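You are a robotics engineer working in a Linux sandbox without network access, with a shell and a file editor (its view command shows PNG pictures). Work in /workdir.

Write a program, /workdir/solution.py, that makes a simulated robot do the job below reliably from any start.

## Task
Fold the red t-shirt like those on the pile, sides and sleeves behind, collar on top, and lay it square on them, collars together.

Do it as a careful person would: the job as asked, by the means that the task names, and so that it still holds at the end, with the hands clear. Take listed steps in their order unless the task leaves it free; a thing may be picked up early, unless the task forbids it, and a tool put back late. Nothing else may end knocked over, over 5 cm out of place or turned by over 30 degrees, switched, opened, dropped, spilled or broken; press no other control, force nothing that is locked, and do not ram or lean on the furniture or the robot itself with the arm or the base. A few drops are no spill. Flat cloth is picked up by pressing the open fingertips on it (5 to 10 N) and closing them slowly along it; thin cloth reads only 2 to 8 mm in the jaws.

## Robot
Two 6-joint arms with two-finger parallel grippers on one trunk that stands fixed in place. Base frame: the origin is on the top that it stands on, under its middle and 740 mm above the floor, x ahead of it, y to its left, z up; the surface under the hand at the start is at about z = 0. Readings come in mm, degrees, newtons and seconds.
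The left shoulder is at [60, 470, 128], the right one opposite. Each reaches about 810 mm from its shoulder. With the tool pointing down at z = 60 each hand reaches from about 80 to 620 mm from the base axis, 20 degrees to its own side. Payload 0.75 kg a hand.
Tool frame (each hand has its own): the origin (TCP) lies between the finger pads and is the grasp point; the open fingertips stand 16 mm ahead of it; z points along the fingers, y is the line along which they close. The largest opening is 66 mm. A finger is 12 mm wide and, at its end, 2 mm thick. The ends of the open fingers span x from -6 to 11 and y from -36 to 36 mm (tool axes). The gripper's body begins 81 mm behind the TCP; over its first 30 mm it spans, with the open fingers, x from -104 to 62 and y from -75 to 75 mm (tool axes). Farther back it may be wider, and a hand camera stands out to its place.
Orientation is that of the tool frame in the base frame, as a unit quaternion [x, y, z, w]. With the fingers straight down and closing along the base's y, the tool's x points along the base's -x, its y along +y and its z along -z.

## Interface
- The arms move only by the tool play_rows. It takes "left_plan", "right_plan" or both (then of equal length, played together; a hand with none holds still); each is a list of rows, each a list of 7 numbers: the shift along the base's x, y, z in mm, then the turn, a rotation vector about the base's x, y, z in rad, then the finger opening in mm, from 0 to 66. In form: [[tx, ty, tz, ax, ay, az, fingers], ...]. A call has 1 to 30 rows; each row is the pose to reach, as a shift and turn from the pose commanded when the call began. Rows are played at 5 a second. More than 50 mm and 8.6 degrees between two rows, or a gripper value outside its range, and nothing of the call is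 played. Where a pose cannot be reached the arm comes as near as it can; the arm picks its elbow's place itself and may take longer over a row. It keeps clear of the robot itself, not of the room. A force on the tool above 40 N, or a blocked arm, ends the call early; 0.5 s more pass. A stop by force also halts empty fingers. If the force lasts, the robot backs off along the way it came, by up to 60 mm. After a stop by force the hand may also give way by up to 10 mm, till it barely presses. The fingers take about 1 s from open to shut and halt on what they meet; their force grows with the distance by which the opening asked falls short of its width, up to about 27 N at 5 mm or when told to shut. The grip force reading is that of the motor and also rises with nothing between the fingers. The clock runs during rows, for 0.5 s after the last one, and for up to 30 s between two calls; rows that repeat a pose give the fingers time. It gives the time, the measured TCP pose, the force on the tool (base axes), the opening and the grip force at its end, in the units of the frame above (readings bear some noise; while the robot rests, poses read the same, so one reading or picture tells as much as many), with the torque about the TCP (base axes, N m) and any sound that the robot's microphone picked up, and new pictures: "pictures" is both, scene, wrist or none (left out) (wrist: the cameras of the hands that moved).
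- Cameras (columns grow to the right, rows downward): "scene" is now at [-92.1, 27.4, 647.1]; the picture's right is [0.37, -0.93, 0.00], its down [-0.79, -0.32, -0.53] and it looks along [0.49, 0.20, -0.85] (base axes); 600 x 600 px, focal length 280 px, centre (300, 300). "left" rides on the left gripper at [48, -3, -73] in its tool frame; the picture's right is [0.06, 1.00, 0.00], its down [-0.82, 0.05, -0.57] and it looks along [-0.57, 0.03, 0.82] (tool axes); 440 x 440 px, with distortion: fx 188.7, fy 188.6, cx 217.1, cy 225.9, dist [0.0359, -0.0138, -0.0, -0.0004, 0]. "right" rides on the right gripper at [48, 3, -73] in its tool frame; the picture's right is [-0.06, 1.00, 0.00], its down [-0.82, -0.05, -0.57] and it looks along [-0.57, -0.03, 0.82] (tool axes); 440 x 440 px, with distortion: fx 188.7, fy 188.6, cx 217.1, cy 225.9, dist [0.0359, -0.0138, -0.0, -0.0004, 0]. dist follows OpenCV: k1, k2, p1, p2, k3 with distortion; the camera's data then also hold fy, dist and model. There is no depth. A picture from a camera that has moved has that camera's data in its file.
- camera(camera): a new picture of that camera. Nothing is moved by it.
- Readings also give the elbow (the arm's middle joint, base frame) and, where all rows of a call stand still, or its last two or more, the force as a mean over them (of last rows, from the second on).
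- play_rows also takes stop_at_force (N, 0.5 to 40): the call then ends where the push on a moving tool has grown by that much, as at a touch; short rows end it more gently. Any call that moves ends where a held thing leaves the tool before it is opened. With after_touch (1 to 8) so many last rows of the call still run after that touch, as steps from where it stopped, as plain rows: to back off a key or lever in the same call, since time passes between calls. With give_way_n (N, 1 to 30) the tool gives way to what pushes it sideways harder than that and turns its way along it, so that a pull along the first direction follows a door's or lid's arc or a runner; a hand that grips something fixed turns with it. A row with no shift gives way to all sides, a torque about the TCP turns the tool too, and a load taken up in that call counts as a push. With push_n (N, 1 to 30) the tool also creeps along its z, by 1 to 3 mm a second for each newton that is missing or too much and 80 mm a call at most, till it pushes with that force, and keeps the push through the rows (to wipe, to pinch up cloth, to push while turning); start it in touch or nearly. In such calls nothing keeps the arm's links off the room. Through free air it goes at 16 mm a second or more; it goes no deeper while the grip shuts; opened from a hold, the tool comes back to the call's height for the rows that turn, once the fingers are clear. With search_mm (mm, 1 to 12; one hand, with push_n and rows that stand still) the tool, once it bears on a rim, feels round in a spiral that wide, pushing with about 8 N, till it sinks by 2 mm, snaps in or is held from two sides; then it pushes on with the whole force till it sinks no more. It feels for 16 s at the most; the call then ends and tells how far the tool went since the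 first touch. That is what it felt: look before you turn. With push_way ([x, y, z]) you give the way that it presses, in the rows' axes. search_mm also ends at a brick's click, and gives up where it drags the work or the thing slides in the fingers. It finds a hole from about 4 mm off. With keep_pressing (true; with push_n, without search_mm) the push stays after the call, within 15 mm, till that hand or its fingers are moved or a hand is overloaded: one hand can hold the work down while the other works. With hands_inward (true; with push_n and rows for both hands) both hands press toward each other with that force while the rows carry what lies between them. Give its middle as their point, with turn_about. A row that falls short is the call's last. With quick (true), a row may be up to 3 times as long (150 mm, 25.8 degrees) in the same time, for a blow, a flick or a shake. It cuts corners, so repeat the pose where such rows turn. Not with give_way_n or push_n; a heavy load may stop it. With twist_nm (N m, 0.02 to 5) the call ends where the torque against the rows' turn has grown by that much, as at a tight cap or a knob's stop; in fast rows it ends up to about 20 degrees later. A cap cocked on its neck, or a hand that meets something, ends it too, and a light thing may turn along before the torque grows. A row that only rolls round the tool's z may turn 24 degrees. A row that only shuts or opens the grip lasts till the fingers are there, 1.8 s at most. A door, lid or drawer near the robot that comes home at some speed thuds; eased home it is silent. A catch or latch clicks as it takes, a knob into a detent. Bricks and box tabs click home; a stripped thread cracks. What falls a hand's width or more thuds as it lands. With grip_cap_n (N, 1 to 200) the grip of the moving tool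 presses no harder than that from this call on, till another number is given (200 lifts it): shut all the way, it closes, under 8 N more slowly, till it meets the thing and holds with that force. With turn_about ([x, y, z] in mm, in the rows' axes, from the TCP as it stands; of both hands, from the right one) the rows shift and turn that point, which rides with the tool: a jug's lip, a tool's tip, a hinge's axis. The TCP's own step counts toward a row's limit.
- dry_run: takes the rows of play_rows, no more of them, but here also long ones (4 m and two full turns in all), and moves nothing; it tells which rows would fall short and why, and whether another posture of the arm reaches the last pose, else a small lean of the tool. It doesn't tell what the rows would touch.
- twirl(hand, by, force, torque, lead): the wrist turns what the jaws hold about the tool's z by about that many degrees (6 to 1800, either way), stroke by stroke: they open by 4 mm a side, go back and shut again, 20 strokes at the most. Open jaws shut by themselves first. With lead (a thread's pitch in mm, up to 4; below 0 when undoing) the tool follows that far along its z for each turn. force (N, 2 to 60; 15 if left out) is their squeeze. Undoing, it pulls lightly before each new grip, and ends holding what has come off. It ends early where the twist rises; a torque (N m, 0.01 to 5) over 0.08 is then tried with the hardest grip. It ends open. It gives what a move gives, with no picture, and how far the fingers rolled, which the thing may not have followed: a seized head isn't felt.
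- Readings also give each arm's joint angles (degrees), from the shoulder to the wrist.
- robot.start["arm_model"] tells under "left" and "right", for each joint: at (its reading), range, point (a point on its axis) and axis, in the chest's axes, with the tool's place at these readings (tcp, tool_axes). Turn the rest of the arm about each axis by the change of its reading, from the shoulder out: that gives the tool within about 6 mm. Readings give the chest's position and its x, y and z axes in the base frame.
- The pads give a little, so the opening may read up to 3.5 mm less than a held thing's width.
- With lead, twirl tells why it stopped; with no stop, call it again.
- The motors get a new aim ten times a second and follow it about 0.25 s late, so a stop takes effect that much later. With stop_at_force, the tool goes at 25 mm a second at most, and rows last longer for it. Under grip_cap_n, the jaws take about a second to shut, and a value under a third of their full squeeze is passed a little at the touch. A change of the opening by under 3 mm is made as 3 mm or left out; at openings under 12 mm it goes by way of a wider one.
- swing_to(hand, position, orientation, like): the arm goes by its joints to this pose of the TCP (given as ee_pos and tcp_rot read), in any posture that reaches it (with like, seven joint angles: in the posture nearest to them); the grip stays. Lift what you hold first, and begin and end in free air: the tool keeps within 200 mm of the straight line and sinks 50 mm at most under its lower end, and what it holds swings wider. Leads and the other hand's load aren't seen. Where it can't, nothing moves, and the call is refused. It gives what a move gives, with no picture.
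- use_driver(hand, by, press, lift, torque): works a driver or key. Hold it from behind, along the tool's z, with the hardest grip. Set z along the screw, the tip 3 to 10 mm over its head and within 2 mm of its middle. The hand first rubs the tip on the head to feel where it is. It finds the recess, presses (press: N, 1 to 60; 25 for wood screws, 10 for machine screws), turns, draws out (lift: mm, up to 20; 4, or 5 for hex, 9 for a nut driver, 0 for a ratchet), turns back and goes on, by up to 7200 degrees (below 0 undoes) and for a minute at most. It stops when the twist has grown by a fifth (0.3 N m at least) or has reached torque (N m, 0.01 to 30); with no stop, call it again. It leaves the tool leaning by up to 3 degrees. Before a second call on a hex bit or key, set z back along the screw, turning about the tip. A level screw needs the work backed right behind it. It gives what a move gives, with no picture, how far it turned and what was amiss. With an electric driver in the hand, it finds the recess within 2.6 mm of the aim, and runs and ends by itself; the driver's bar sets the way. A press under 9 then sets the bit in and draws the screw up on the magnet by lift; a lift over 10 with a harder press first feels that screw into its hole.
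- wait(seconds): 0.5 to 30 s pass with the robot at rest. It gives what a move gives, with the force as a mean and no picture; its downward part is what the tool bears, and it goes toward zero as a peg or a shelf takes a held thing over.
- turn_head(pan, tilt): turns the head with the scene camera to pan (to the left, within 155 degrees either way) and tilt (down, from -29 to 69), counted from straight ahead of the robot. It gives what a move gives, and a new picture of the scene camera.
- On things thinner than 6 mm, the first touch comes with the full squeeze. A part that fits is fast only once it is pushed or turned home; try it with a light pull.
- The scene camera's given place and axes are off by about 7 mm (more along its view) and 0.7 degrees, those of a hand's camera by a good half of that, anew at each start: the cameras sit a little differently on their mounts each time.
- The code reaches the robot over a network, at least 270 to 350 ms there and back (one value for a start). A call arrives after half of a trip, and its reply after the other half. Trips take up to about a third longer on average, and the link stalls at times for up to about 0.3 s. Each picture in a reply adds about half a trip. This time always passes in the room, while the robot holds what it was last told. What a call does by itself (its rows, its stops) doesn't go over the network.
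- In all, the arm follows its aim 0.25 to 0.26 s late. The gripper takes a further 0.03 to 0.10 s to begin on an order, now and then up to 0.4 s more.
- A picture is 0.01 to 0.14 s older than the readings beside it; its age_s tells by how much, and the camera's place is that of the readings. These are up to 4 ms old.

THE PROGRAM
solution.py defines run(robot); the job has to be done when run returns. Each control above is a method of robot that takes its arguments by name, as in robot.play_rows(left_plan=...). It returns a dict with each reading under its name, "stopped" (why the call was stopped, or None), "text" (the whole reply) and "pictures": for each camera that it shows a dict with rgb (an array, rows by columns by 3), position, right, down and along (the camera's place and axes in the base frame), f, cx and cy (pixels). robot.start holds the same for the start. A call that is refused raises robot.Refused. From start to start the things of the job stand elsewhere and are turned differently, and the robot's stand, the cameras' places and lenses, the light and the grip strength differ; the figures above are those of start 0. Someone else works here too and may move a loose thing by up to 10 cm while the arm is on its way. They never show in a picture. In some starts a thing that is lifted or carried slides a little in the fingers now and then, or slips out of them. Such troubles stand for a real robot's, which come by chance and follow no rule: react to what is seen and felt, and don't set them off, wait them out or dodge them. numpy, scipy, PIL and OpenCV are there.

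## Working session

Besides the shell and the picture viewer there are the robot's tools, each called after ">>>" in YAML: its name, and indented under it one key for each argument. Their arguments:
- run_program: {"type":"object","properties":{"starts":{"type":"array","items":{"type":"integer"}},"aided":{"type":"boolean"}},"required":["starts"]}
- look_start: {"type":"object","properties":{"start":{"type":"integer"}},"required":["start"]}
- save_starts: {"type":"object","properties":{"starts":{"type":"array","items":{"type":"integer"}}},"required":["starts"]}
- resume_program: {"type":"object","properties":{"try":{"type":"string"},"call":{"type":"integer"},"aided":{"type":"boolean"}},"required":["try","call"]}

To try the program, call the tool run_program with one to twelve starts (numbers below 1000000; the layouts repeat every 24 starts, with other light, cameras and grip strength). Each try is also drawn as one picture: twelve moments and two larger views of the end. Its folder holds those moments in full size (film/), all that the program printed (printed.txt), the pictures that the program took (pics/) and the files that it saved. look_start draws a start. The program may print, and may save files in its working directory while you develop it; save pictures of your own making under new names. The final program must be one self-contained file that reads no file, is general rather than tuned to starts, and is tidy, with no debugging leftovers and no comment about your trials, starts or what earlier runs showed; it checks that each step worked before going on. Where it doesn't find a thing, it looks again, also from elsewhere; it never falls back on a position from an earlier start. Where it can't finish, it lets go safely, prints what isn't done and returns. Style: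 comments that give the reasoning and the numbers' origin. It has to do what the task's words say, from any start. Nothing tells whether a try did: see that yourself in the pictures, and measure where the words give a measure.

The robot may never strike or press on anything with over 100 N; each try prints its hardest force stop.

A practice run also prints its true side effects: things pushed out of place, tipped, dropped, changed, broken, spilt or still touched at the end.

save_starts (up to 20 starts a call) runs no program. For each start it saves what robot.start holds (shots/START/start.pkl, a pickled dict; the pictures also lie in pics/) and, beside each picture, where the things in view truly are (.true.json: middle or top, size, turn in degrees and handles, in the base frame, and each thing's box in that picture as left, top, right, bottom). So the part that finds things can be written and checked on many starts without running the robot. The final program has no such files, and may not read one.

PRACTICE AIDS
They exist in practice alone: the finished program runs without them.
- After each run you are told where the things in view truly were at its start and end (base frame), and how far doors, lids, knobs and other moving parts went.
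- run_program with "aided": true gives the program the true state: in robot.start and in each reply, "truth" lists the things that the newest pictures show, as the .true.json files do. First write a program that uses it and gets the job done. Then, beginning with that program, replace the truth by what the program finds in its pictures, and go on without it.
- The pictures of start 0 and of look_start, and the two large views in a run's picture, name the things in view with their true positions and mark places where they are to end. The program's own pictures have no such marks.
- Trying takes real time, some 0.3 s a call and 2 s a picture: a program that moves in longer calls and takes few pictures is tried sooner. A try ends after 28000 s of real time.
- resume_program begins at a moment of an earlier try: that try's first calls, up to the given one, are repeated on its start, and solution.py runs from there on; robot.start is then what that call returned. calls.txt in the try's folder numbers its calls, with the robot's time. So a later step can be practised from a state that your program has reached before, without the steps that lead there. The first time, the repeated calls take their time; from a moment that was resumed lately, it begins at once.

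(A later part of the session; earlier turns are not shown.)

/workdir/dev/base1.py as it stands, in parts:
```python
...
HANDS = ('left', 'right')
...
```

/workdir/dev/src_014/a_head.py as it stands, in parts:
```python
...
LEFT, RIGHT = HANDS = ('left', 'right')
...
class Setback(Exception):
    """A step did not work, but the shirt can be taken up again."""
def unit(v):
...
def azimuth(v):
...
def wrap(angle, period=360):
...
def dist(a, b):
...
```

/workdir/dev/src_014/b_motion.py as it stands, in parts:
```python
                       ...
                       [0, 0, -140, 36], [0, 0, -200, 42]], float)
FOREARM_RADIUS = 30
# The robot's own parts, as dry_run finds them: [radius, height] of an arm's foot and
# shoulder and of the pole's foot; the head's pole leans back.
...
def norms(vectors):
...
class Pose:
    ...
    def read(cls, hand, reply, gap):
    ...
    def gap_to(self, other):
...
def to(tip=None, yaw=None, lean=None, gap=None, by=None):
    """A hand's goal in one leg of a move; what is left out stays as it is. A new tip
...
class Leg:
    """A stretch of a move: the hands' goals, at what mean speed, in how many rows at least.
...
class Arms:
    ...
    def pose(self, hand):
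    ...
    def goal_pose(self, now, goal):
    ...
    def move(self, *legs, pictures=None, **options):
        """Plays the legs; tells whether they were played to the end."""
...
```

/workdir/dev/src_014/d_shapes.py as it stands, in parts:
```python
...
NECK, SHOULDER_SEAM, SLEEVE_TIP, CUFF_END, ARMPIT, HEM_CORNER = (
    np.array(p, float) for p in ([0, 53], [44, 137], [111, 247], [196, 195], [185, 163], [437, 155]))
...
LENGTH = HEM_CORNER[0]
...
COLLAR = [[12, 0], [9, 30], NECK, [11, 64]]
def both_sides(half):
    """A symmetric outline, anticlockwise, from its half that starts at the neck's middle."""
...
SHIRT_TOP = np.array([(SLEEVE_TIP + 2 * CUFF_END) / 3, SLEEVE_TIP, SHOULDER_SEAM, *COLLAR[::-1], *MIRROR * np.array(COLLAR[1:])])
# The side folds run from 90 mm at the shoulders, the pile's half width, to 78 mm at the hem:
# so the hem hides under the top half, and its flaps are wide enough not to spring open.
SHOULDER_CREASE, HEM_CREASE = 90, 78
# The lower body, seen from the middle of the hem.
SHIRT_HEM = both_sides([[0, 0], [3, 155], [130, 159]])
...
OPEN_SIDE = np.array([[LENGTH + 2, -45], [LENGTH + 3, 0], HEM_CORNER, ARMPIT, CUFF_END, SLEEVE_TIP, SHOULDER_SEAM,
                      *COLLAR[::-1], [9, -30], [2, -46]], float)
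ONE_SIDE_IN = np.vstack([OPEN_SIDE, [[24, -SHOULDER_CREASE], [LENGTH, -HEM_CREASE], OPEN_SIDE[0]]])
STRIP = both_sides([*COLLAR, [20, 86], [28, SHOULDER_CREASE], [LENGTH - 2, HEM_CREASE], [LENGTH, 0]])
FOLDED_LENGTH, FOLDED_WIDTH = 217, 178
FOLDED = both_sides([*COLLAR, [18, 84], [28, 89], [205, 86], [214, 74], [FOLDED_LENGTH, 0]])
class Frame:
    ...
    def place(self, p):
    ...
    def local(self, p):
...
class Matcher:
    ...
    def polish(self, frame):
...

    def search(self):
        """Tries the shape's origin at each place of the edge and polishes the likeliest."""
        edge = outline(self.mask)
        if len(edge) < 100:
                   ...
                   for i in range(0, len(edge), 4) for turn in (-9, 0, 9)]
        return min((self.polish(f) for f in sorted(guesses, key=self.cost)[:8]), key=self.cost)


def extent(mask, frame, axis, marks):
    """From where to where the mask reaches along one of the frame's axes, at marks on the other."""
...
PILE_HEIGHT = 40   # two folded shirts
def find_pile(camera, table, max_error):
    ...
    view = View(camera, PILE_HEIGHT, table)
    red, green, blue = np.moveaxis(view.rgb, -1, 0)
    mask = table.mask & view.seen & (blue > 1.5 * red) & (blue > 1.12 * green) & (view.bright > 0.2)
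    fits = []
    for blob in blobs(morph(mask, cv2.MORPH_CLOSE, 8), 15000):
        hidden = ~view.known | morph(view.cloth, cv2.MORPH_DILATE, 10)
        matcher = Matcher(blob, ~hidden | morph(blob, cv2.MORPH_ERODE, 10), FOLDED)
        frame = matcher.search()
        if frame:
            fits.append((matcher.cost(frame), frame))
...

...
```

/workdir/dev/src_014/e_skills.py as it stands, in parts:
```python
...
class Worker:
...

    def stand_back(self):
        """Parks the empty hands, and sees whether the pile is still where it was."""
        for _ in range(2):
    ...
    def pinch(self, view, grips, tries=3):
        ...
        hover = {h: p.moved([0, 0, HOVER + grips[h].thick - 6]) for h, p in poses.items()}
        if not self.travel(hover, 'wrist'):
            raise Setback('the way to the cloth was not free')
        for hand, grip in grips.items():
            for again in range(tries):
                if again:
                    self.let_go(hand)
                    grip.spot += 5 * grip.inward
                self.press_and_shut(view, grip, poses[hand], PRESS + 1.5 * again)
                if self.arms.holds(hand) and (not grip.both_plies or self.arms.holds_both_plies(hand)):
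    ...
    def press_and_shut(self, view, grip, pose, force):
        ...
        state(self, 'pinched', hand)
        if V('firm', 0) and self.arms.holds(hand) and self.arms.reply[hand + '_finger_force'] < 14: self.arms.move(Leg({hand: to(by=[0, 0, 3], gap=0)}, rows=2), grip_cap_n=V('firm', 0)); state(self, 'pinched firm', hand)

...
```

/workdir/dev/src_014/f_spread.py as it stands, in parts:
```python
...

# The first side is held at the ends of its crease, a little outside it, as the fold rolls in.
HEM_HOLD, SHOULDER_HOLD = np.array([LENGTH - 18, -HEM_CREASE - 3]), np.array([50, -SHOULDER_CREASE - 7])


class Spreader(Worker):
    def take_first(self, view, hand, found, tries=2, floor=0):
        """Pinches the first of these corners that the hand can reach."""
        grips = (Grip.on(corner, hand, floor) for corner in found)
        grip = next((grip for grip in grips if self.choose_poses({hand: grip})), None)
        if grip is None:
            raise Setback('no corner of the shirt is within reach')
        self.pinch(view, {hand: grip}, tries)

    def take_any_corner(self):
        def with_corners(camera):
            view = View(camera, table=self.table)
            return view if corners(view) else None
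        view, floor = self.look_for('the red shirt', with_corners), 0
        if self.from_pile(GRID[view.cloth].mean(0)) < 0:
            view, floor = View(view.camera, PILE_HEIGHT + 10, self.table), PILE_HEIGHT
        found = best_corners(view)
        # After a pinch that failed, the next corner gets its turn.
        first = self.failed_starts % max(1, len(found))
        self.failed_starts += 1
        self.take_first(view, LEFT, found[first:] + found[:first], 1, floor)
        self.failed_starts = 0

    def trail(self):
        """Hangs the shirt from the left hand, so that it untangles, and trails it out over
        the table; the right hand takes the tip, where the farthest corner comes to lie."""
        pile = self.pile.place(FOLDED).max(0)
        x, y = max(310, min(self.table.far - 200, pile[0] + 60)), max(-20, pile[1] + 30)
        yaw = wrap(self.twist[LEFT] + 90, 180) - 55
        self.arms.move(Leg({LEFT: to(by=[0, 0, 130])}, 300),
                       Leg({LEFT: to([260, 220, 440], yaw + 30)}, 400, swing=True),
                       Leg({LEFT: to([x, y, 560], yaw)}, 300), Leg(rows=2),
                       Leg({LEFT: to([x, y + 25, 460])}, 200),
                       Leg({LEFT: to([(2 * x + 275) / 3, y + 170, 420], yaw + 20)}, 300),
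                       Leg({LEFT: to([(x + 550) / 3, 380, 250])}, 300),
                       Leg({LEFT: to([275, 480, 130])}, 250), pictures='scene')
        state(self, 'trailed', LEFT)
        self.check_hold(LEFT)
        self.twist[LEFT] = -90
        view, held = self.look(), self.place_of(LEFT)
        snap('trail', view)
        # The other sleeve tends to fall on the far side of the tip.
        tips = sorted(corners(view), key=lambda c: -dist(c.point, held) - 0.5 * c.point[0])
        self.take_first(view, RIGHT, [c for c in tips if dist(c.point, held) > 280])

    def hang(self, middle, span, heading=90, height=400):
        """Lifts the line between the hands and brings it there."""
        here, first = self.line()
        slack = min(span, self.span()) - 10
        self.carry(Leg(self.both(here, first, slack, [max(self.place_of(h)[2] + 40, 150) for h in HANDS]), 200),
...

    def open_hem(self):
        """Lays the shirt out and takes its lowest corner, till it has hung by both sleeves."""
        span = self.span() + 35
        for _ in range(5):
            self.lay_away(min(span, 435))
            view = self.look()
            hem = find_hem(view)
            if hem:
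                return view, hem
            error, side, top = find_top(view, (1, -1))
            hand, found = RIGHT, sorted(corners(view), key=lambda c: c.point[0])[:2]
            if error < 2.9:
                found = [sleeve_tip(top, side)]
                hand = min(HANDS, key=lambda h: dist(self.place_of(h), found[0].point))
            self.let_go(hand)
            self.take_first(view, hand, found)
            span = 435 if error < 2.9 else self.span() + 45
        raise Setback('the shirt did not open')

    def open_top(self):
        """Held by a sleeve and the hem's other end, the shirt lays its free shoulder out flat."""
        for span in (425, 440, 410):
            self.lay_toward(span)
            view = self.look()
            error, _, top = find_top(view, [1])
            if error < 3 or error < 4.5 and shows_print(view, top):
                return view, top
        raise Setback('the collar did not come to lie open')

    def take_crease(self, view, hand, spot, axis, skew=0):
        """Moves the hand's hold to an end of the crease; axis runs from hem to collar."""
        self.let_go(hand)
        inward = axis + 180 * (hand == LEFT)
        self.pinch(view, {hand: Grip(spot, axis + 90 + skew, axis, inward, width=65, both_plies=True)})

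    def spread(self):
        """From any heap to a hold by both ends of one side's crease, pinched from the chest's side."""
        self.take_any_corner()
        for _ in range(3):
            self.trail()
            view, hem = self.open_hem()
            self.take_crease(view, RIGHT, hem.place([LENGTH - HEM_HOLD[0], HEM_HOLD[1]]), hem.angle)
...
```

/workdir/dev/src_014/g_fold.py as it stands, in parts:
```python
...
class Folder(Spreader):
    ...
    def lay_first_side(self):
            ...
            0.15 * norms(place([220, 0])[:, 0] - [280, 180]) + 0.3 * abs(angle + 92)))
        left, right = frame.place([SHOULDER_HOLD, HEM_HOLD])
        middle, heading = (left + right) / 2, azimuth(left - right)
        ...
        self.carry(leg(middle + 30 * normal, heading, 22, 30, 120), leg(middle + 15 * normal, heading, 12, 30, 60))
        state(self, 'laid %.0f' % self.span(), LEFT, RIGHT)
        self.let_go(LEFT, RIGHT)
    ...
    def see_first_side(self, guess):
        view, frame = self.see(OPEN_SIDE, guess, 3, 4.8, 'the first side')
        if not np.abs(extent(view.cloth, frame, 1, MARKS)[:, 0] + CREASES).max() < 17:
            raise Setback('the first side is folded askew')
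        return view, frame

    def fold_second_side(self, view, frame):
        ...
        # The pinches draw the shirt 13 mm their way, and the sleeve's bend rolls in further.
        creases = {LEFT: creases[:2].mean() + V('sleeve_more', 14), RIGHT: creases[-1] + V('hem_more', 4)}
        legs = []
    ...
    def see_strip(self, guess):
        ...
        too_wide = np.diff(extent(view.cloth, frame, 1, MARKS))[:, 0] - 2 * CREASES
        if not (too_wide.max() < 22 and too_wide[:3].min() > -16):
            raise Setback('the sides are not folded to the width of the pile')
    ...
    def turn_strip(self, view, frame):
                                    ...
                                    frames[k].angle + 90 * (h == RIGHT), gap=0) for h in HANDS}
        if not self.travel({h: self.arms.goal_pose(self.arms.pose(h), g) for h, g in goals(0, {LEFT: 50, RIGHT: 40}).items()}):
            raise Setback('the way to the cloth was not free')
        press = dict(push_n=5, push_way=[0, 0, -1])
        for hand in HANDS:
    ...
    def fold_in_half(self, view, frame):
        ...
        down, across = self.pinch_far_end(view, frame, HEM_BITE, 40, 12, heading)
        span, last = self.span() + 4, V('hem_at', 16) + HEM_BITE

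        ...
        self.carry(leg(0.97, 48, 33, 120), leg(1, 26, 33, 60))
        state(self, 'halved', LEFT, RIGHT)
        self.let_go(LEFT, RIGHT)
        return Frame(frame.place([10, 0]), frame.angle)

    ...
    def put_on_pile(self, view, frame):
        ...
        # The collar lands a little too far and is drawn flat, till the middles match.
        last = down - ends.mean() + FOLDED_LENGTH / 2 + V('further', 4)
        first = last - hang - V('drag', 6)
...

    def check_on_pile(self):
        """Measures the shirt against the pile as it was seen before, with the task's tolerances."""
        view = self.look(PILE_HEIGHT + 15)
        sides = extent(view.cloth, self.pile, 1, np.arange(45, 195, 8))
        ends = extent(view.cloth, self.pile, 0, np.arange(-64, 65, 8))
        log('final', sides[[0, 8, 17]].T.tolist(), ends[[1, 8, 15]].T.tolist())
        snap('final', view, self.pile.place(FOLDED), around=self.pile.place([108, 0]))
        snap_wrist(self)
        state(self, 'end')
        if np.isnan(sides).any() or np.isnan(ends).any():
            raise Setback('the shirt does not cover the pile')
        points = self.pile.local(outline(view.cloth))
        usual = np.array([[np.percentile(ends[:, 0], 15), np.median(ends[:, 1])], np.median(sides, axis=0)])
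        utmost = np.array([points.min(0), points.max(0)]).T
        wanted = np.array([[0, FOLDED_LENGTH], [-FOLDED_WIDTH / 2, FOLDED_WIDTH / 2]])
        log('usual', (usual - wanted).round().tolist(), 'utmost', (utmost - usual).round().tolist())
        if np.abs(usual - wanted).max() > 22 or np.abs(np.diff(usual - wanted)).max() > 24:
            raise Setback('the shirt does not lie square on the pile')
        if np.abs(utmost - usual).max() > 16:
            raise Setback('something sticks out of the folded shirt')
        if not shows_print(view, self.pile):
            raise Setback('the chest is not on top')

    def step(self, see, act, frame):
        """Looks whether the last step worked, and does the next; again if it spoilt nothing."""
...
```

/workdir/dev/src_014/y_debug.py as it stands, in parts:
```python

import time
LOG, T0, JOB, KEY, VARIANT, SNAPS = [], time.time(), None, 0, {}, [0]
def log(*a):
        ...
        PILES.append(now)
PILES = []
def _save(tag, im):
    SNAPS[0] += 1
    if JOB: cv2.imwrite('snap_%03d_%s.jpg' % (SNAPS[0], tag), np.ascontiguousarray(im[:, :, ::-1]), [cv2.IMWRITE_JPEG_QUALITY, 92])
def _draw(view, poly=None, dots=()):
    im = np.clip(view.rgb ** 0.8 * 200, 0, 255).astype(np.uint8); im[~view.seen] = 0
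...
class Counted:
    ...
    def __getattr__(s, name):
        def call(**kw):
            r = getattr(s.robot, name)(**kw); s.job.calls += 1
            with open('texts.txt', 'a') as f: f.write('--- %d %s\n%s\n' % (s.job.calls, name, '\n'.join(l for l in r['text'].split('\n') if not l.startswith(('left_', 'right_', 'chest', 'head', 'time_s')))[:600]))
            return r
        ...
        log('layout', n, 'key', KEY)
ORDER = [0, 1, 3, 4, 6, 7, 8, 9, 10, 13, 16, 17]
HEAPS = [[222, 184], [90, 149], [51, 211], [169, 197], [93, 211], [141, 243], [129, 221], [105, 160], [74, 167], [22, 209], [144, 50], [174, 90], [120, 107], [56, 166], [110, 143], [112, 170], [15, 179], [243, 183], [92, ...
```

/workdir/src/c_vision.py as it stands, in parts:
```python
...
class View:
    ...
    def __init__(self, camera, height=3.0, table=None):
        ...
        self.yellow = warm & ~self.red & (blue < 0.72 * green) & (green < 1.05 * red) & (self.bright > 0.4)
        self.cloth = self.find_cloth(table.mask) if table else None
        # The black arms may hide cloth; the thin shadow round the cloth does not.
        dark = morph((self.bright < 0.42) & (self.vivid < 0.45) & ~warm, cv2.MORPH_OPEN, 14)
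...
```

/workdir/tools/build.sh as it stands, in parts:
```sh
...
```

```bash
cd /workdir && python3 - <<'EOF'
def sub(p, a, b, n=1):
    s=open(p).read()
    assert s.count(a)>=1, (p, a)
    open(p,'w').write(s.replace(a,b) if n==0 else s.replace(a,b,n))

sub('src/b_motion.py', "FOREARM_RADIUS = 30\n", "FOREARM_RADIUS = 50\n")

# --- shapes
sub('src/d_shapes.py', """# The side folds run from 90 mm at the shoulders, the pile's half width, to 78 mm at the hem:
# so the hem hides under the top half, and its flaps are wide enough not to spring open.
SHOULDER_CREASE, HEM_CREASE = 90, 78
""", """# The pile's half width is 90 mm, and a fold spreads by 6 mm when the shirt is turned over. The
# side folds close in toward the hem, so that it hides under the top half with its loose flaps.
SHOULDER_CREASE, HEM_CREASE = 84, 71
""")
sub('src/d_shapes.py', "STRIP = both_sides([*COLLAR, [20, 86], [28, SHOULDER_CREASE],", "STRIP = both_sides([*COLLAR, [18, SHOULDER_CREASE - 4], [28, SHOULDER_CREASE],")
sub('src/d_shapes.py', """    def search(self):
        \"\"\"Tries the shape's origin at each place of the edge and polishes the likeliest.\"\"\"
""", """    def search(self, max_angle=180):
        \"\"\"Tries the shape's origin at each place of the edge and polishes the likeliest.\"\"\"
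""")
sub('src/d_shapes.py', """        return min((self.polish(f) for f in sorted(guesses, key=self.cost)[:8]), key=self.cost)
""", """        guesses = sorted((f for f in guesses if abs(f.angle) <= max_angle), key=self.cost)
        return min(map(self.polish, guesses[:8]), key=self.cost, default=None)
""")

# --- skills
sub('src/e_skills.py', """        if not self.travel(hover, 'wrist'):
            raise Setback('the way to the cloth was not free')
        for hand, grip in grips.items():
            for again in range(tries):
                if again:
                    self.let_go(hand)
                    grip.spot += 5 * grip.inward
""", """        self.approach(hover, 'wrist')
        for hand, grip in grips.items():
            for again in range(tries):
                if again:
                    self.let_go(hand)
                    self.approach({hand: hover[hand]}, 'wrist')
                    grip.spot += 5 * grip.inward
""")
sub('src/e_skills.py', """    def stand_back(self):
""", """    def approach(self, poses, pictures=None):
        if not self.travel(poses, pictures):
            raise Setback('the way to the cloth was not free')

    def stand_back(self):
""")
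s=open('src/e_skills.py').read()
s=''.join(l for l in s.splitlines(True) if "V('firm'" not in l); open('src/e_skills.py','w').write(s)

# --- spread
sub('src/f_spread.py', """    frame = matcher.search()
    if frame: log('hem',""", """    frame = matcher.search(max_angle=35)
    if frame: log('hem',""")
sub('src/f_spread.py', """# The first side is held at the ends of its crease, a little outside it, as the fold rolls in.
HEM_HOLD, SHOULDER_HOLD = np.array([LENGTH - 18, -HEM_CREASE - 3]), np.array([50, -SHOULDER_CREASE - 7])
""", """# The first side is held at the ends of its crease, a little outside it, as the fold rolls in.
HEM_HOLD, SHOULDER_HOLD = np.array([LENGTH - 18, -HEM_CREASE - 2]), np.array([50, -SHOULDER_CREASE - 16])
SURE_FIT = 2.9     # mean error of an outline; crumpled cloth fits no better than 3.2 mm
FULL_TRAIL = 390   # sleeve to sleeve is 494 mm, of which 400 and more show behind the hand
""")
s=open('src/f_spread.py').read()
a=s.index("    def take_any_corner(self):"); b=s.index("    def hang(self")
s=s[:a]+'''    def take_any_corner(self):
        """Gives the left hand a corner. The shirt will come out chest down if that is the sleeve
        that a wearer's right arm goes through; tells whether it is known to be the other one."""
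        def with_corners(camera):
            view = View(camera, table=self.table)
            return view if corners(view) else None
        view, floor = self.look_for('the red shirt', with_corners), 0
        if self.from_pile(GRID[view.cloth].mean(0)) < 0:
            view, floor = View(view.camera, PILE_HEIGHT + 15, self.table), PILE_HEIGHT
        found, wrong_sleeve = best_corners(view), None
        error, side, top = find_top(view, (1, -1))
        if error < SURE_FIT:
            found.insert(0, sleeve_tip(top, side))
            wrong_sleeve = found[0] if (side == 1) == shows_print(view, top) else None
        # After a pinch that failed, the next corner gets its turn.
        first = self.failed_starts % max(1, len(found))
        self.failed_starts += 1
        snap('corner', view, dots=[found[first].point], box=(620, -150, 540, -380))
        taken = self.take_first(view, LEFT, found[first:] + found[:first], 1, floor)
        self.failed_starts = 0
        return taken is wrong_sleeve

    def trail(self, shake):
        """Hangs the shirt from the left hand, so that it untangles, and trails it out over the
        table. Gives the view and its far corners, farthest first."""
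        pile = self.pile.place(FOLDED).max(0)
        x, y = max(310, min(self.table.far - 200, pile[0] + 60)), max(-20, pile[1] + 30)
        yaw = wrap(self.twist[LEFT] + 90, 180) - 55
        shakes = [Leg({LEFT: to([x, y + 60, z])}, 700) for z in (480, 570)] * 3 if shake else []
        self.arms.move(Leg({LEFT: to(by=[0, 0, 130])}, 300),
                       Leg({LEFT: to([260, 220, 440], yaw + 30)}, 400, swing=True),
                       Leg({LEFT: to([x, y + 60 * shake, 560], yaw)}, 300), *shakes, Leg({LEFT: to([x, y, 560])}, 150), Leg(),
                       Leg({LEFT: to([x, y + 25, 460])}, 200),
                       Leg({LEFT: to([(2 * x + 275) / 3, y + 170, 420], yaw + 20)}, 300),
                       Leg({LEFT: to([(x + 550) / 3, 380, 250])}, 300),
                       Leg({LEFT: to([275, 480, 130])}, 250), pictures='scene')
        state(self, 'trailed', LEFT)
        self.check_hold(LEFT)
        self.twist[LEFT] = -90
        view, held = self.look(), self.place_of(LEFT)[:2]
        edge = outline(view.cloth)
        if not len(edge):
            raise Setback('the shirt is out of sight')
        # A tip that has curled up shows no corner.
        end = edge[np.argmax(norms(edge - held))]
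        tips = [c for c in corners(view) if dist(c.point, held) > dist(end, held) - 40]
        tips = sorted(tips, key=lambda c: -dist(c.point, held)) + [Corner(end, unit(held - end))]
        log('tips', [round(dist(c.point, held)) for c in tips]); snap('trail', view, dots=[tips[0].point])
        return view, tips

    def take_two_tips(self, change_over):
        """Whatever the shirt hangs by, a sleeve or a corner of the hem hangs lowest. The left hand
        changes over to that till the shirt trails at full length; then the right takes the tip."""
        for tries_left in (3, 2, 1, 0):
            view, tips = self.trail(shake=V('shake', False))
            if not tries_left or not change_over and dist(tips[-1].point, self.place_of(LEFT)) > FULL_TRAIL:
                return self.take_first(view, RIGHT, tips)
            self.let_go(LEFT)
            self.take_first(view, LEFT, tips)
            change_over = False

'''+s[b:]
a=s.index("    def open_hem(self):"); b=s.index("    def take_crease(self")
s=s[:a]+'''    def open_hem(self):
        """Lays the shirt out till it has hung by both sleeves; then its hem lies open. Where a
        shoulder lies open instead, a hand has the hem and changes over to that sleeve."""
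        span, misses = self.span() + 35, 0
        for _ in range(5):
            self.lay_away(min(span, 435))
            view = self.look()
            hem = find_hem(view)
            if hem:
                return view, hem
            error, side, top = find_top(view, (1, -1))
            if error < SURE_FIT:
                tip = sleeve_tip(top, side)
                hand = min(HANDS, key=lambda h: dist(self.place_of(h), tip.point))
                self.let_go(hand)
                self.take_first(view, hand, [tip])
            elif misses:
                break
            else:
                misses += 1
            span = 435
        raise Setback('the shirt did not open')

    def open_top(self):
        """Held by a sleeve and the hem's other end, the shirt lays its free shoulder out flat.
        A twisted sleeve keeps the collar folded, so the left wrist tries other turns."""
        twist = self.twist[LEFT]
        for span, turn in ((425, 0), (435, 120), (435, -120)):
            self.twist[LEFT] = twist + turn
            self.lay_toward(span)
            view = self.look()
            error, _, top = find_top(view, [1])
            if error < SURE_FIT or error < 4.5 and shows_print(view, top):
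                return view, top
        raise Setback('the collar did not come to lie open')

'''+s[b:]
s=s.replace('''        """Pinches the first of these corners that the hand can reach."""
        grips = (Grip.on(corner, hand, floor) for corner in found)
        grip = next((grip for grip in grips if self.choose_poses({hand: grip})), None)
        if grip is None:
            raise Setback('no corner of the shirt is within reach')
        self.pinch(view, {hand: grip}, tries)
''','''        """Pinches the first of these corners that the hand can reach, and gives that corner."""
        for corner in found:
            grips = {hand: Grip.on(corner, hand, floor)}
            if self.choose_poses(grips):
                self.pinch(view, grips, tries)
                return corner
        raise Setback('no corner of the shirt is within reach')
''')
s=s.replace('''        self.take_any_corner()
        for _ in range(3):
            self.trail()
''','''        wrong_sleeve = self.take_any_corner()
        for _ in range(3):
            self.take_two_tips(wrong_sleeve)
            wrong_sleeve = False
''')
open('src/f_spread.py','w').write(s)

# --- fold
s=open('src/g_fold.py').read()
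a=s.index("        left, right = frame.place([SHOULDER_HOLD, HEM_HOLD])"); b=s.index("        state(self, 'laid")
s=s[:a]+'''        holds, outward = frame.place([SHOULDER_HOLD, HEM_HOLD]), frame.axes[1]
        # How high each hand is when the sleeve, or the hem's corner, meets the table.
        landing = np.array([SLEEVE_TIP[1] - SHOULDER_HOLD[1] - 22, HEM_CORNER[1] - HEM_HOLD[1]])

        def line(z):
            # The hands go back faster than they sink, which draws the cloth flat; a near wall cuts that short.
            ends = holds + (15 + V('draw', 1.12) * (min(z, landing[0]) - 12)) * outward
            ends[:, 0] = np.minimum(ends[:, 0], self.table.far - 42 - 0.5 * np.maximum(0, landing - z))
            return ends.mean(0), azimuth(ends[0] - ends[1])
        leg = lambda z, tilt, speed: Leg(self.both(*line(z), span, z, tilt), speed, taut=True)
        middle, heading = line(landing[0])
        self.hang(middle - 20 * outward, span, heading, landing[0] + 75)
        state(self, 'hung %.0f' % self.span(), LEFT, RIGHT)
        self.carry(leg(landing[0] + 45, 0, 80), leg(landing[0], 0, 120), leg(landing[1], 8, 200), leg(150, 18, 220), leg(70, 30, 220))
        self.carry(leg(22, 30, 120), leg(12, 30, 60))
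'''+s[b:]
s=s.replace('''        view, frame = self.see(OPEN_SIDE, guess, 3, 4.8, 'the first side')
        if not np.abs(extent(view.cloth, frame, 1, MARKS)[:, 0] + CREASES).max() < 17:
            raise Setback('the first side is folded askew')
''','''        view, frame = self.see(OPEN_SIDE, guess, 3, 5.8, 'the first side')
        # The hem ends up underneath, so it may be narrower than planned.
        too_narrow = extent(view.cloth, frame, 1, MARKS)[:, 0] + CREASES
        if not (too_narrow.min() > -20 and too_narrow[:3].max() < 20 and too_narrow.max() < 27):
            raise Setback('the first side is folded askew')
''')
s=s.replace("V('sleeve_more', 14)","V('sleeve_more', 12)").replace("V('hem_more', 4)","V('hem_more', 0)")
s=s.replace("V('hem_at', 16)","V('hem_at', 32)").replace("V('further', 4)","V('further', 8)")
s=s.replace("""        if not self.travel({h: self.arms.goal_pose(self.arms.pose(h), g) for h, g in goals(0, {LEFT: 50, RIGHT: 40}).items()}):
            raise Setback('the way to the cloth was not free')
""","""        self.approach({h: self.arms.goal_pose(self.arms.pose(h), g) for h, g in goals(0, {LEFT: 50, RIGHT: 40}).items()})
""")
s=s.replace("if not (too_wide.max() < 22 and too_wide[:3].min() > -16):","if not (too_wide[:3].max() < 26 and too_wide.max() < 36 and too_wide[:3].min() > -14):")
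a=s.index("    def check_on_pile(self):"); b=s.index("    def step(self")
s=s[:a]+'''    def check_on_pile(self):
        """Measures the shirt against the pile as it was seen before, with the task's tolerances."""
        view, frame = self.see(FOLDED, self.pile, PILE_HEIGHT + 21, 9, 'the shirt on the pile')
        sides = extent(view.cloth, frame, 1, np.arange(45, 195, 8))
        ends = extent(view.cloth, frame, 0, np.arange(-64, 65, 8))
        # The collar dips between the neck's corners; these mark the top edge.
        box = np.array([[np.percentile(ends[:, 0], 15), np.median(ends[:, 1])], np.median(sides, axis=0)])
        wanted = np.array([[0, FOLDED_LENGTH], [-FOLDED_WIDTH / 2, FOLDED_WIDTH / 2]])
        box_corners = lambda spans: np.array(list(itertools.product(*spans)))
        off = self.pile.local(frame.place(box_corners(box))) - box_corners(wanted)
        points = frame.local(outline(view.cloth))
        proud = np.r_[box[:, 0] - points.min(0), points.max(0) - box[:, 1]]
        log('final size', np.diff(box - wanted).ravel().round(), 'turn', round(wrap(frame.angle - self.pile.angle)), 'off', off.round().T.tolist(), 'proud', proud.round())
        snap('final', view, self.pile.place(FOLDED), around=self.pile.place([108, 0]))
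        snap_wrist(self)
        state(self, 'end'); log_truth(self)
        if not (np.abs(off).max() < 25 and np.abs(np.diff(box - wanted)).max() < 25):
            raise Setback('the shirt does not lie square on the pile')
        if proud.max() > 15:
            raise Setback('something sticks out of the folded shirt')
        if not shows_print(view, frame):
            raise Setback('the chest is not on top')

'''+s[b:]
open('src/g_fold.py','w').write(s)

sub('src/y_debug.py', "PILES = []\n", """PILES = []
def log_truth(job):
    for t in job.arms.reply.get('truth') or []:
        if t['name'].startswith(('red', 'folded')): log('TRUTH', json.dumps(t))
""")
sub('src/y_debug.py', "import time\n", "import json, time\n")
EOF
cat tools/mock.py; grep -l "" runs/014_start0/pics/*.true.json | tail -2; python3 -c "
import json,glob
f=sorted(glob.glob('/workdir/shots/0/pics/*scene.true.json'))[0]
for t in json.load(open(f))['things']: print(json.dumps(t)[:900])"
```

```text
import sys,os,json,pickle,numpy as np,cv2,math,time
from scipy.spatial.transform import Rotation as Rot
os.makedirs('/tmp/mock',exist_ok=True); os.chdir('/tmp/mock')
if os.path.exists('log.txt'): os.remove('log.txt')
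S={}; exec(compile(open('/workdir/solution.py').read(),'/workdir/solution.py','exec'),S)
B={}; exec(open('/workdir/dev/base1.py').read(),B)
FAR=float(sys.argv[1]) if len(sys.argv)>1 else 620
PILE=[float(x) for x in sys.argv[2:5]] or [150,-180,10]
G=S['GRID']; paint=S['paint']; Frame=S['Frame']
scene=json.load(open('/workdir/runs/007_start9/pics/001_scene.json'))
def load(f):
    c=json.load(open(f+'.json')); c['rgb']=cv2.imread(f+'.png')[:,:,::-1].copy(); return c
T9=S['Table'](S['View'](load('/workdir/runs/007_start9/pics/001_scene')))
def mask(n,dx=0,dy=0):
    m=S['View'](load(f'/workdir/runs/007_start9/pics/{n}_scene'),3,T9).cloth
    return np.roll(m,(-dx//2,-dy//2),(0,1))
class Mock:
    class Refused(Exception): pass
    def __init__(s):
        st=pickle.load(open('/workdir/shots/9/start.pkl','rb')); s.wcam={h:st['pictures'][h] for h in('left','right')}
        s.p={h:np.array(st[h+'_ee_pos']) for h in s.wcam}; s.R={h:Rot.from_quat(st[h+'_tcp_rot']) for h in s.wcam}
        s.rel={h:{k:s.R[h].inv().apply(np.array(s.wcam[h][k])-(s.p[h] if k=='position' else 0)) for k in('position','right','down','along')} for h in s.wcam}
        s.g={h:66 for h in s.wcam}; s.t=0; s.cloth=mask('001'); s.sun=None; s.start=s.reply(['scene'])
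    def render(s,cam):
        tex=np.full(G.shape[:2]+(3,),200,np.uint8); tex[G[...,0]>FAR]=(150,140,120); tex[G[...,0]<FAR-750]=(160,100,100)
        tex[s.cloth]=(150,55,55)
        if s.sun is not None: tex[np.linalg.norm(G-s.sun,axis=-1)<35]=(210,180,80)
        n=600 if 'dist' not in cam or cam['dist'] is None else 440
        u,v=np.meshgrid(np.arange(n),np.arange(n)); x=(u-cam['cx'])/cam['f']; y=(v-cam['cy'])/cam['f']
        d=np.array(cam['along'])+x[...,None]*np.array(cam['right'])+y[...,None]*np.array(cam['down']); p=np.array(cam['position'])
        def lay(tex,z,border):
            P=p+d*((z-p[2])/np.minimum(d[...,2],-1e-3))[...,None]; c=np.clip(S['to_cell'](P),-99,9999).astype(np.float32)
            return cv2.remap(tex,c[...,0],c[...,1],cv2.INTER_LINEAR,borderValue=border)
        im=lay(tex,3,(150,140,120))
        f=Frame(np.array(PILE[:2])+108*S['way'](PILE[2]),PILE[2]+180)
        if p[2]>45: im[lay(paint(f.place(S['FOLDED'])).astype(np.uint8),40,0)>0]=(60,100,180)
        if p[2]>65 and getattr(s,'top',None) is not None: im[lay(s.top.astype(np.uint8),58,0)>0]=(150,55,55)
        return dict(cam,rgb=im)
    def reply(s,pics=()):
        r=dict(time_s=s.t,stopped=None,text='',pictures={})
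        for h in s.p:
            r.update({h+'_ee_pos':s.p[h].tolist(),h+'_tcp_rot':s.R[h].as_quat().tolist(),h+'_grip_width':s.g[h] or 3.5,h+'_force':[0,0,0],h+'_finger_force':0})
        for n in pics:
            cam=scene if n=='scene' else dict(s.wcam[n],**{k:s.R[n].apply(v)+(s.p[n] if k=='position' else 0) for k,v in s.rel[n].items()})
            r['pictures'][n]=s.render(cam)
        return r
    def turn_head(s,pan,tilt): s.t+=1.5; return s.reply(['scene'])
    def camera(s,camera): return s.reply([camera])
    def wait(s,seconds): s.t+=seconds; return s.reply()
    def play_rows(s,left_plan=None,right_plan=None,pictures=None,quick=False,**kw):
        plans={h:p for h,p in(('left',left_plan),('right',right_plan)) if p}
        if 'stop_at_force' in kw: plans={h:p[:2] for h,p in plans.items()}
        p0=dict(s.p);R0=dict(s.R); n=len(next(iter(plans.values()))); assert 1<=n<=30
        k=3 if quick else 1; worst={}
        def note(key,val):
            if key not in worst or val<worst[key][0]: worst[key]=(val,i,{h:s.p[h].round().tolist() for h in plans})
        for i in range(n):
            for h,pl in plans.items():
                p=p0[h]+pl[i][:3]; R=Rot.from_rotvec(pl[i][3:6])*R0[h]
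                assert np.linalg.norm(p-s.p[h])<=50*k and np.degrees((R*s.R[h].inv()).magnitude())<=8.6*k,(h,i,p,s.p[h])
                s.p[h],s.R[h],s.g[h]=p,R,pl[i][6]; assert 0<=pl[i][6]<=66
                q=B['ik'](h,p,R)
                if q is None: note(h+' UNREACHABLE',-1)
                else:
                    if q[4]<12: note(h+' wrist near straight',q[4])
                    if q[4]>122 or abs(q[5])>172 or abs(q[3])>80 or not -100<q[1]<68 or q[2]>172: note(h+' joints %s'%q.round(),-1)
            r=s.reply(); P={h:S['Pose'].read(h,r,0) for h in s.p}
            for h in plans:
                room=P[h].margins(P[h].lean[None],FAR)[1][0]
                if room<10: note(h+' room',round(room))
            if P['left'].gap_to(P['right'])<15: note('hands',round(P['left'].gap_to(P['right'])))
        for key,v in list(worst.items())[:4]: S['log']('   !!',key,v)
        if n>=29: S['log']('   .. rows',n)
        s.t+=n/5+0.9
        return s.reply({None:[],'scene':['scene'],'wrist':list(plans),'both':['scene',*plans]}[pictures])
m=Mock(); st=S['state']; N=[0]
way=S['way']; az=S['azimuth']
if os.environ.get('FORCE'): S['FORCE']=eval(os.environ['FORCE'])
def state(job,tag,*hands):
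    st(job,tag,*hands); L,R=job.place_of('left')[:2],job.place_of('right')[:2]; tag=tag.split()[0]; mid=(L+R)/2; h=az(L-R)
    if tag=='trailed': m.cloth=mask('006',-40,20)
    if tag=='away':
        m.sun=None; m.cloth=paint(Frame(mid+[170,0],180).place(S['SHIRT']))&(G[...,0]<mid[0]-10)
    if tag=='toward':
        f=Frame([0,0],-136); hold=f.place([423,96]); f=Frame(R-hold-[40,0],f.angle)
        m.cloth=paint(f.place(S['SHIRT']))&(G[...,0]>mid[0]-10); m.sun=f.place(S['PRINT'])
    if tag=='laid':
        f=Frame(mid,h+180); f=Frame(mid,h+180-2.5); m.f=Frame(f.place([-234,80]),f.angle); m.sun=None
        m.cloth=paint(m.f.place(S['ONE_SIDE_IN']))
    if tag=='flap': m.cloth=paint(m.f.place(S['STRIP']+[0,13]))
    if tag=='slid':
        f=Frame(L,h+180-az([255,-50])); m.f=Frame(f.place([-88,-15]),f.angle); m.cloth=paint(m.f.place(S['STRIP']))
    if tag=='halved': m.cloth=paint(m.f.place(S['FOLDED']))
    if tag=='placed':
        m.cloth=np.zeros_like(m.cloth); m.top=paint(Frame(mid+190*way(h-90),h+90).place(S['FOLDED']))
    if 'scene' in job.arms.reply['pictures']: job.arms.reply=m.reply(['scene'])
S['state']=state
S['MAX_ATTEMPTS']=1
t0=time.time()
try: S['run'](m)
finally: print(open('log.txt').read()); print('cpu',time.time()-t0)
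{"name": "red t-shirt", "centre": [222.0, 184.0, 32.0], "corners": [[332.0, 203.0, 7.0], [217.0, 302.0, 15.0], [131.0, 198.0, 31.0], [249.0, 78.0, 4.0]], "top_z": 103.0, "own_corners": [[177.0, 192.0, 2.0], [220.0, 171.0, 1.0], [262.0, 101.0, 1.0], [225.0, 293.0, 4.0]], "lies_open": 0.21, "neck": [276.0, 205.0, 2.0], "box": [249, 280, 335, 347]}
{"name": "softener bottle", "centre": [600.0, -510.0, 125.0], "size": [80.0, 76.0, 250.0], "yaw": -98.0, "tilt": 0, "foot_top_z": [0.0, 250.0], "box": [561, 248, 600, 297]}
{"name": "laundry soap", "centre": [610.0, -400.0, 18.0], "size": [84.0, 56.0, 36.0], "yaw": -78.0, "tilt": 0, "foot_top_z": [0.0, 36.0], "box": [516, 256, 559, 281]}
{"name": "folded blue t-shirt", "centre": [255.0, -141.0, 31.0], "size": [189.0, 229.0, 21.0], "yaw": -99.0, "tilt": 0, "foot_top_z": [21.0, 42.0], "box": [376, 301, 473, 403]}
{"name": "folded green t-shirt", "centre": [252.0, -154.0, 10.0], "size": [189.0, 229.0, 21.0], "yaw": -101.0, "tilt": 0, "foot_top_z": [-2.0, 22.0], "box": [374, 341, 472, 409]}grep: runs/014_start0/pics/*.true.json: No such file or directory
```

```bash
cd /workdir && python3 - <<'EOF'
def sub(p, a, b, n=1):
    s=open(p).read()
    assert s.count(a)>=1, (p, a)
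    open(p,'w').write(s.replace(a,b) if n==0 else s.replace(a,b,n))
sub('src/g_fold.py', """        state(self, 'end'); log_truth(self)
""", "")
sub('src/g_fold.py', """        view, frame = self.see(FOLDED, self.pile, PILE_HEIGHT + 21""", """        state(self, 'end'); log_truth(self)
        view, frame = self.see(FOLDED, self.pile, PILE_HEIGHT + 21""")
sub('src/c_vision.py', """        self.cloth = self.find_cloth(table.mask) if table else None
""", """        self.blue = self.seen & (blue > 1.5 * red) & (blue > 1.12 * green) & (self.bright > 0.2)
        self.cloth = self.find_cloth(table.mask) if table else None
""")
sub('src/d_shapes.py', """    red, green, blue = np.moveaxis(view.rgb, -1, 0)
    mask = table.mask & view.seen & (blue > 1.5 * red) & (blue > 1.12 * green) & (view.bright > 0.2)
    fits = []
    for blob in blobs(morph(mask, cv2.MORPH_CLOSE, 8), 15000):
""", """    fits = []
    for blob in blobs(morph(view.blue & table.mask, cv2.MORPH_CLOSE, 8), 15000):
""")
sub('src/y_debug.py', "ORDER = [0, 1, 3, 4, 6, 7, 8, 9, 10, 13, 16, 17]", "ORDER = [3, 6, 8, 11, 12, 13, 15, 16, 19, 21, 22, 1]")
sub('src/y_debug.py', """            r = getattr(s.robot, name)(**kw); s.job.calls += 1
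""", """            if s.job.arms.reply['time_s'] > globals().get('HARD_STOP', 1e9): raise TimeoutError
            r = getattr(s.robot, name)(**kw); s.job.calls += 1
""")
open('src/z_exp.py','w').write('''

MAX_ATTEMPTS, HARD_STOP = 5, 400


def run(robot):
    job = Folder(robot)
    setup(job)
    VARIANT.update(globals().get('FORCE', {}))
    job.survey()
    done = 0
    try:
        for attempt in range(MAX_ATTEMPTS):
            VARIANT.update(shake=attempt > 0 and KEY % 2 == 1)
            log('ATTEMPT', attempt, VARIANT)
            try:
                job.fold()
                log('DONE'); print('done', job.arms.reply['time_s'], attempt, end='; ')
                done += 1
                if done == 2: return
            except Setback as why:
                log('SETBACK', why)
                print(why, round(job.arms.reply['time_s']), end='; ')
                job.put_down()
    except TimeoutError:
        print('time')
''')
EOF
cat > /tmp/t2.py <<'EOF'
exec(open('/workdir/tools/lib2.py').read())
ims=[]
for k in (12,14):
  for d in runs(k):
    L=open(d+'/log.txt').read()
    sc=sorted(glob.glob(d+'/pics/*_scene.png'))
    table=Table(View(load(sc[1])))
    v=View(load(sc[1]),3,table)
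    e,side,top=find_top(v,(1,-1))
    print(k,num(d),'initial top fit',round(e,1))
    if ' final ' not in L: continue
    pile=find_pile(load(sc[1]),table,5)
    for f in sc[::-1]:
        v=View(load(f),61,table)
        if v.cloth.any() and np.abs(pile.local(GRID[v.cloth].mean(0))-[108,0]).max()<40 and v.yellow[v.cloth].any(): break
    near=paint(pile.place(FOLDED)); near=morph(near,cv2.MORPH_DILATE,120)
    print('   blue width',2*depth_inside(v.blue&near).max(), (v.blue&near).sum()*4)
EOF
python3 /tmp/t2.py | grep -v "^top"; tools/build.sh && python3 tools/mock.py 520 120 -200 10 | cut -c1-220
```

```text
12 0 initial top fit 7.6
12 1 initial top fit 7.0
12 3 initial top fit 6.4
   blue width -inf 0
12 4 initial top fit 5.7
12 6 initial top fit 5.5
   blue width 6.0 228
12 7 initial top fit 6.9
   blue width 31.5752 2108
12 8 initial top fit 6.5
   blue width 22.0 1348
12 9 initial top fit 5.7
12 10 initial top fit 7.6
   blue width 6.0 148
12 13 initial top fit 6.1
12 16 initial top fit 6.1
   blue width -inf 0
12 17 initial top fit 7.1
14 0 initial top fit 7.6
   blue width 22.0 2608
14 1 initial top fit 7.0
14 4 initial top fit 5.8
14 5 initial top fit 5.4
   blue width 21.1752 3348
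14 7 initial top fit 6.9
14 9 initial top fit 5.7
14 10 initial top fit 7.6
   blue width 12.3876 1760
14 13 initial top fit 6.1
14 14 initial top fit 7.3
   blue width 21.1752 2944
14 17 initial top fit 7.1
14 20 initial top fit 5.8
   blue width -inf 0
14 23 initial top fit 6.8
built
the chest is not on top 141;   3.2 #2 table -218.0 522.0 pile [ 226. -181.] -170
  3.2 #2 ATTEMPT 0 {'shake': False}
  3.2 #2 top [-59. 291.] -12 -1 7.2
  5.7 #3 pinch left [ 32. 304.] closing -129 yaw -59 [-7. 12.] guess [0. 0.] shift [0. 0.]
  8.8 #4 pinched real 1 l [ 32. 304.  14.] F[0 0 0] w3.5/0
  8.8 #4    .. rows 30
 15.7 #5 trailed real 1 l [275. 480. 130.] F[0 0 0] w3.5/0
 15.7 #5 tips [484, 485]
 18.2 #6 pinch right [297.  13.] closing 63 yaw -27 [0. 0.] guess [0. 0.] shift [0. 0.]
 21.3 #7 pinched real 2 r [297.  13.  14.] F[0 0 0] w3.5/0
 27.9 #9 away 435 real 2 l [457. 352.  80.] F[0 0 0] w3.5/0 r [457. -82.  80.] F[0 0 0] w3.5/0
 27.9 #9 hem [185. 135.] 0 0.7
 31.5 #11 pinch right [203.  62.] closing 90 yaw 0 [0. 0.] guess [0. 0.] shift [0. 0.]
 34.6 #12 pinched real 3 r [203.  62.  14.] F[0 0 0] w3.5/0
 42.0 #14 toward 425 real 3 l [132. 289.  40.] F[0 0 0] w3.5/0 r [ 132. -136.   85.] F[0 0 0] w3.5/0
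 42.0 #14 top [330. 226.] -136 1 0.5
 46.4 #16 pinch left [364. 120.] closing 122 yaw -148 [0. 0.] guess [0. 0.] shift [0. 0.]
 49.5 #17 pinched real 3 l [364. 120.  14.] F[0 0 0] w3.5/0
 53.6 #18 hung 388 real 4 l [460. 359. 400.] F[0 0 0] w3.5/0 r [460. -29. 400.] F[0 0 0] w3.5/0
 59.6 #20 laid 388 real 4 l [149. 295.  12.] F[0 0 0] w3.5/0 r [244. -81.  12.] F[0 0 0] w3.5/0
 63.6 #22 see the first side [228. 353.] -78 from [226. 351.] -80 0.6 [[-84.0, -80.0, -79.0, -77.0, -73.0], [181.0, 223.0, 159.0, 157.0, 155.0]] [[9.0, 13.0, 9.0], [438.0, 440.0, 438.0]]
 63.6 #22 seen real 5
 66.5 #23 pinch right [449. -30.] closing 12 yaw 152 [ 18. -10.] guess [0. 0.] shift [0. 0.]
 69.6 #24 pinched real 5 r [449. -30.  14.] F[0 0 0] w3.5/0
 69.6 #25 pinch left [473. 283.] closing 12 yaw 52 [31. 29.] guess [0. 0.] shift [0. 0.]
 72.7 #26 pinched real 5 l [473. 283.  14.] F[0 0 0] w3.5/0
 77.3 #28 flap real 5 l [228. 232.  28.] F[0 0 0] w3.5/0 r [333. -53.  18.] F[0 0 0] w3.5/0
 81.5 #30 see the second side [237. 354.] -78 from [241. 355.] -78 0.6 [[-81.0, -80.0, -78.0, -74.0, -72.0], [82.0, 79.0, 76.0, 74.0, 72.0]] [[8.0, 12.0, 10.0], [434.0, 434.0, 432.0]]
 81.5 #30 seen real 5
 92.9 #34 slid real 6 l [115. 136.  28.] F[0 0 0] w3.5/0 r [304. -63.  20.] F[0 0 0] w3.5/0
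 96.5 #36 see the second side [ 32. 174.] -35 from [ 35. 176.] -36 0.6 [[-83.0, -79.0, -77.0, -74.0, -72.0], [83.0, 80.0, 77.0, 74.0, 72.0]] [[10.0, 13.0, 8.0], [432.0, 434.0, 433.0]]
 96.5 #36 seen real 6
 96.5 #36 see the second side [ 32. 174.] -35 from [ 35. 176.] -36 0.6 [[-83.0, -79.0, -77.0, -74.0, -72.0], [83.0, 80.0, 77.0, 74.0, 72.0]] [[10.0, 13.0, 8.0], [432.0, 434.0, 433.0]]
 96.5 #36 seen real 7
 99.4 #37 pinch left [406. -27.] closing -35 yaw 55 [ 1. -9.] guess [0. 0.] shift [ 2. -2.]
102.5 #38 pinched real 7 l [407. -28.  17.] F[0 0 0] w3.5/0
102.5 #39 pinch right [ 347. -111.] closing -35 yaw 55 [16. 23.] guess [ 0. -0.] shift [ 2. -2.]
105.6 #40 pinched real 7 r [ 348. -111.   17.] F[0 0 0] w3.5/0
111.6 #42 halved real 7 l [113. 182.  26.] F[0 0 0] w3.5/0 r [52. 95. 26.] F[0 0 0] w3.5/0
115.8 #44 see the half fold [ 30. 172.] -35 from [ 40. 169.] -35 1.3 [[-86.0, -86.0, nan, nan, nan], [87.0, 84.0, nan, nan, nan]] [[10.0, 13.0, 9.0], [213.0, 213.0, 213.0]]
115.8 #44 seen real 8
118.7 #45 pinch left [233. 106.] closing -35 yaw -125 [-20. -29.] guess [ 0. -0.] shift [8. 6.]
121.8 #46 pinched real 8 l [236. 109.  23.] F[0 0 0] w3.5/0
121.8 #47 pinch right [160.   2.] closing -35 yaw 43 [10. 10.] guess [ 0. -0.] shift [ 2. -2.]
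124.9 #48 pinched real 8 r [161.   1.  23.] F[0 0 0] w3.5/0
131.0 #49 lifted real 8 l [ 209. -117.  255.] F[0 0 0] w3.5/0 r [ 233. -250.  255.] F[0 0 0] w3.5/0
136.2 #51 placed 180 192 real 9 l [  26. -149.   58.] F[0 0 0] w3.5/0 r [  49. -282.   58.] F[0 0 0] w3.5/0
136.2 #51 leans [array([ -1., -14.]), array([34., 11.])]
141.0 #53 end real 9
141.0 #53 see the shirt on the pile [ 223. -182.] -170 from [ 226. -181.] -170 0.5 [[-88.0, -86.0, nan, nan, nan], [88.0, 86.0, nan, nan, nan]] [[6.0, 13.0, 7.0], [214.0, 217.0, 215.0]]
141.0 #53 seen real 9
141.0 #53 final size [-4. -4.] turn 0 off [[5.0, 5.0, 1.0, 1.0], [2.0, -2.0, 3.0, -1.0]] proud [2. 2. 2. 1.]
141.0 #54 SETBACK the chest is not on top

cpu 8.899986505508423/workdir/src/c_vision.py:34: RuntimeWarning: overflow encountered in multiply
  return CELL * np.where(mask, measure(mask) - 0.5, 0.5 - measure(~mask))
```

```bash
cd /workdir && sed -i "s#    t=truth_of(n)\['folded blue t-shirt'\]; a=#    t=truth_of(n).get('folded blue t-shirt') or truth_of(n).get('folded green t-shirt')\n    if not t: return '== %d none'%n\n    a=#" tools/mockall.py && python3 - <<'EOF'
p='/workdir/src/g_fold.py'; s=open(p).read()
s=s.replace("""        state(self, 'halved', LEFT, RIGHT)
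""","""        state(self, 'halved', LEFT, RIGHT)
        log('leans', [(round(self.arms.pose(h).yaw), self.arms.pose(h).lean.round().tolist()) for h in HANDS], round(self.arms.pose(LEFT).gap_to(self.arms.pose(RIGHT))))
""")
open(p,'w').write(s)
EOF
tools/build.sh; time python3 tools/mockall.py 4 5 6 7 8 9 10 11 12 13 14 15 16 17 18 19 20 21 22 23 | grep -v "joints"
```

```text
built
== 4 570 [79.0, -213.0] -7.0
109.5 #41    !! hands (1, 4, {'left': [159.0, 166.0, 46.0], 'right': [93.0, 68.0, 49.0]})
111.6 #42 leans [(-113, [-18.0, -36.0]), (55, [4.0, 4.0])] 7
111.6 #42    !! hands (8, 0, {'left': [158.0, 168.0, 39.0], 'right': [90.0, 70.0, 42.0]})
135.8 #51 leans [array([ -7., -11.]), array([35., -4.])]
== 5 none
== 6 620 [215.0, -131.0] 14.0
113.2 #42 leans [(59, [11.0, -29.0]), (71, [17.0, 10.0])] 26
137.4 #51 leans [array([ 21., -15.]), array([28., 31.])]
== 7 none
== 8 620 [134.0, -191.0] 19.0
110.8 #42 leans [(75, [0.0, -31.0]), (75, [-9.0, 10.0])] 25
129.2 #49    !! hands (13, 11, {'left': [73.0, -134.0, 129.0], 'right': [112.0, -274.0, 128.0]})
134.4 #51 leans [array([  1., -15.]), array([33., 11.])]
== 9 none
== 10 620 [70.0, -214.0] 2.0
112.0 #42 leans [(-82, [30.0, -26.0]), (86, [22.0, 29.0])] 27
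135.2 #51 leans [array([-13., -14.]), array([35.,  1.])]
== 11 670 [78.0, -225.0] 3.0
113.0 #42 leans [(-94, [31.0, -27.0]), (86, [24.0, 28.0])] 25
137.4 #51 leans [array([-11., -16.]), array([35.,  2.])]
== 12 none
== 13 none
== 14 620 [185.0, -183.0] 23.0
111.4 #42 leans [(75, [0.0, -31.0]), (75, [-9.0, 10.0])] 25
133.3 #50    !! hands (11, 2, {'left': [86.0, -144.0, 83.0], 'right': [135.0, -282.0, 82.0]})
135.0 #51 leans [array([ 15., -21.]), array([26., 16.])]
== 15 620 [213.0, -150.0] 9.0
112.4 #42 leans [(75, [-2.0, -31.0]), (75, [-9.0, 13.0])] 30
136.4 #51 leans [array([ 19., -17.]), array([31., 30.])]
== 16 570 [107.0, -203.0] -28.0
109.5 #41    !! hands (1, 4, {'left': [159.0, 166.0, 46.0], 'right': [93.0, 68.0, 49.0]})
111.6 #42 leans [(-113, [-18.0, -36.0]), (55, [4.0, 4.0])] 7
111.6 #42    !! hands (8, 0, {'left': [158.0, 168.0, 39.0], 'right': [90.0, 70.0, 42.0]})
135.8 #51 leans [array([  9., -15.]), array([38., -3.])]
== 17 670 [243.0, -93.0] -23.0
 15.5 #5 SETBACK no corner of the shirt is within reach
== 18 620 [138.0, -198.0] 22.0
111.0 #42 leans [(75, [0.0, -31.0]), (75, [-9.0, 10.0])] 25
134.6 #51 leans [array([  1., -19.]), array([32., 13.])]
== 19 none
== 20 none
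== 21 670 [208.0, -114.0] 2.0
111.6 #42 leans [(67, [10.0, -29.0]), (67, [26.0, 14.0])] 38
135.4 #51 leans [array([11., -7.]), array([34., 16.])]
== 22 none
== 23 620 [104.0, -200.0] 21.0
111.0 #42 leans [(75, [0.0, -31.0]), (75, [-9.0, 10.0])] 25
134.6 #51 leans [array([ -8., -18.]), array([33., 13.])]
real	1m16.673s
user	1m33.985s
sys	0m4.011s
```

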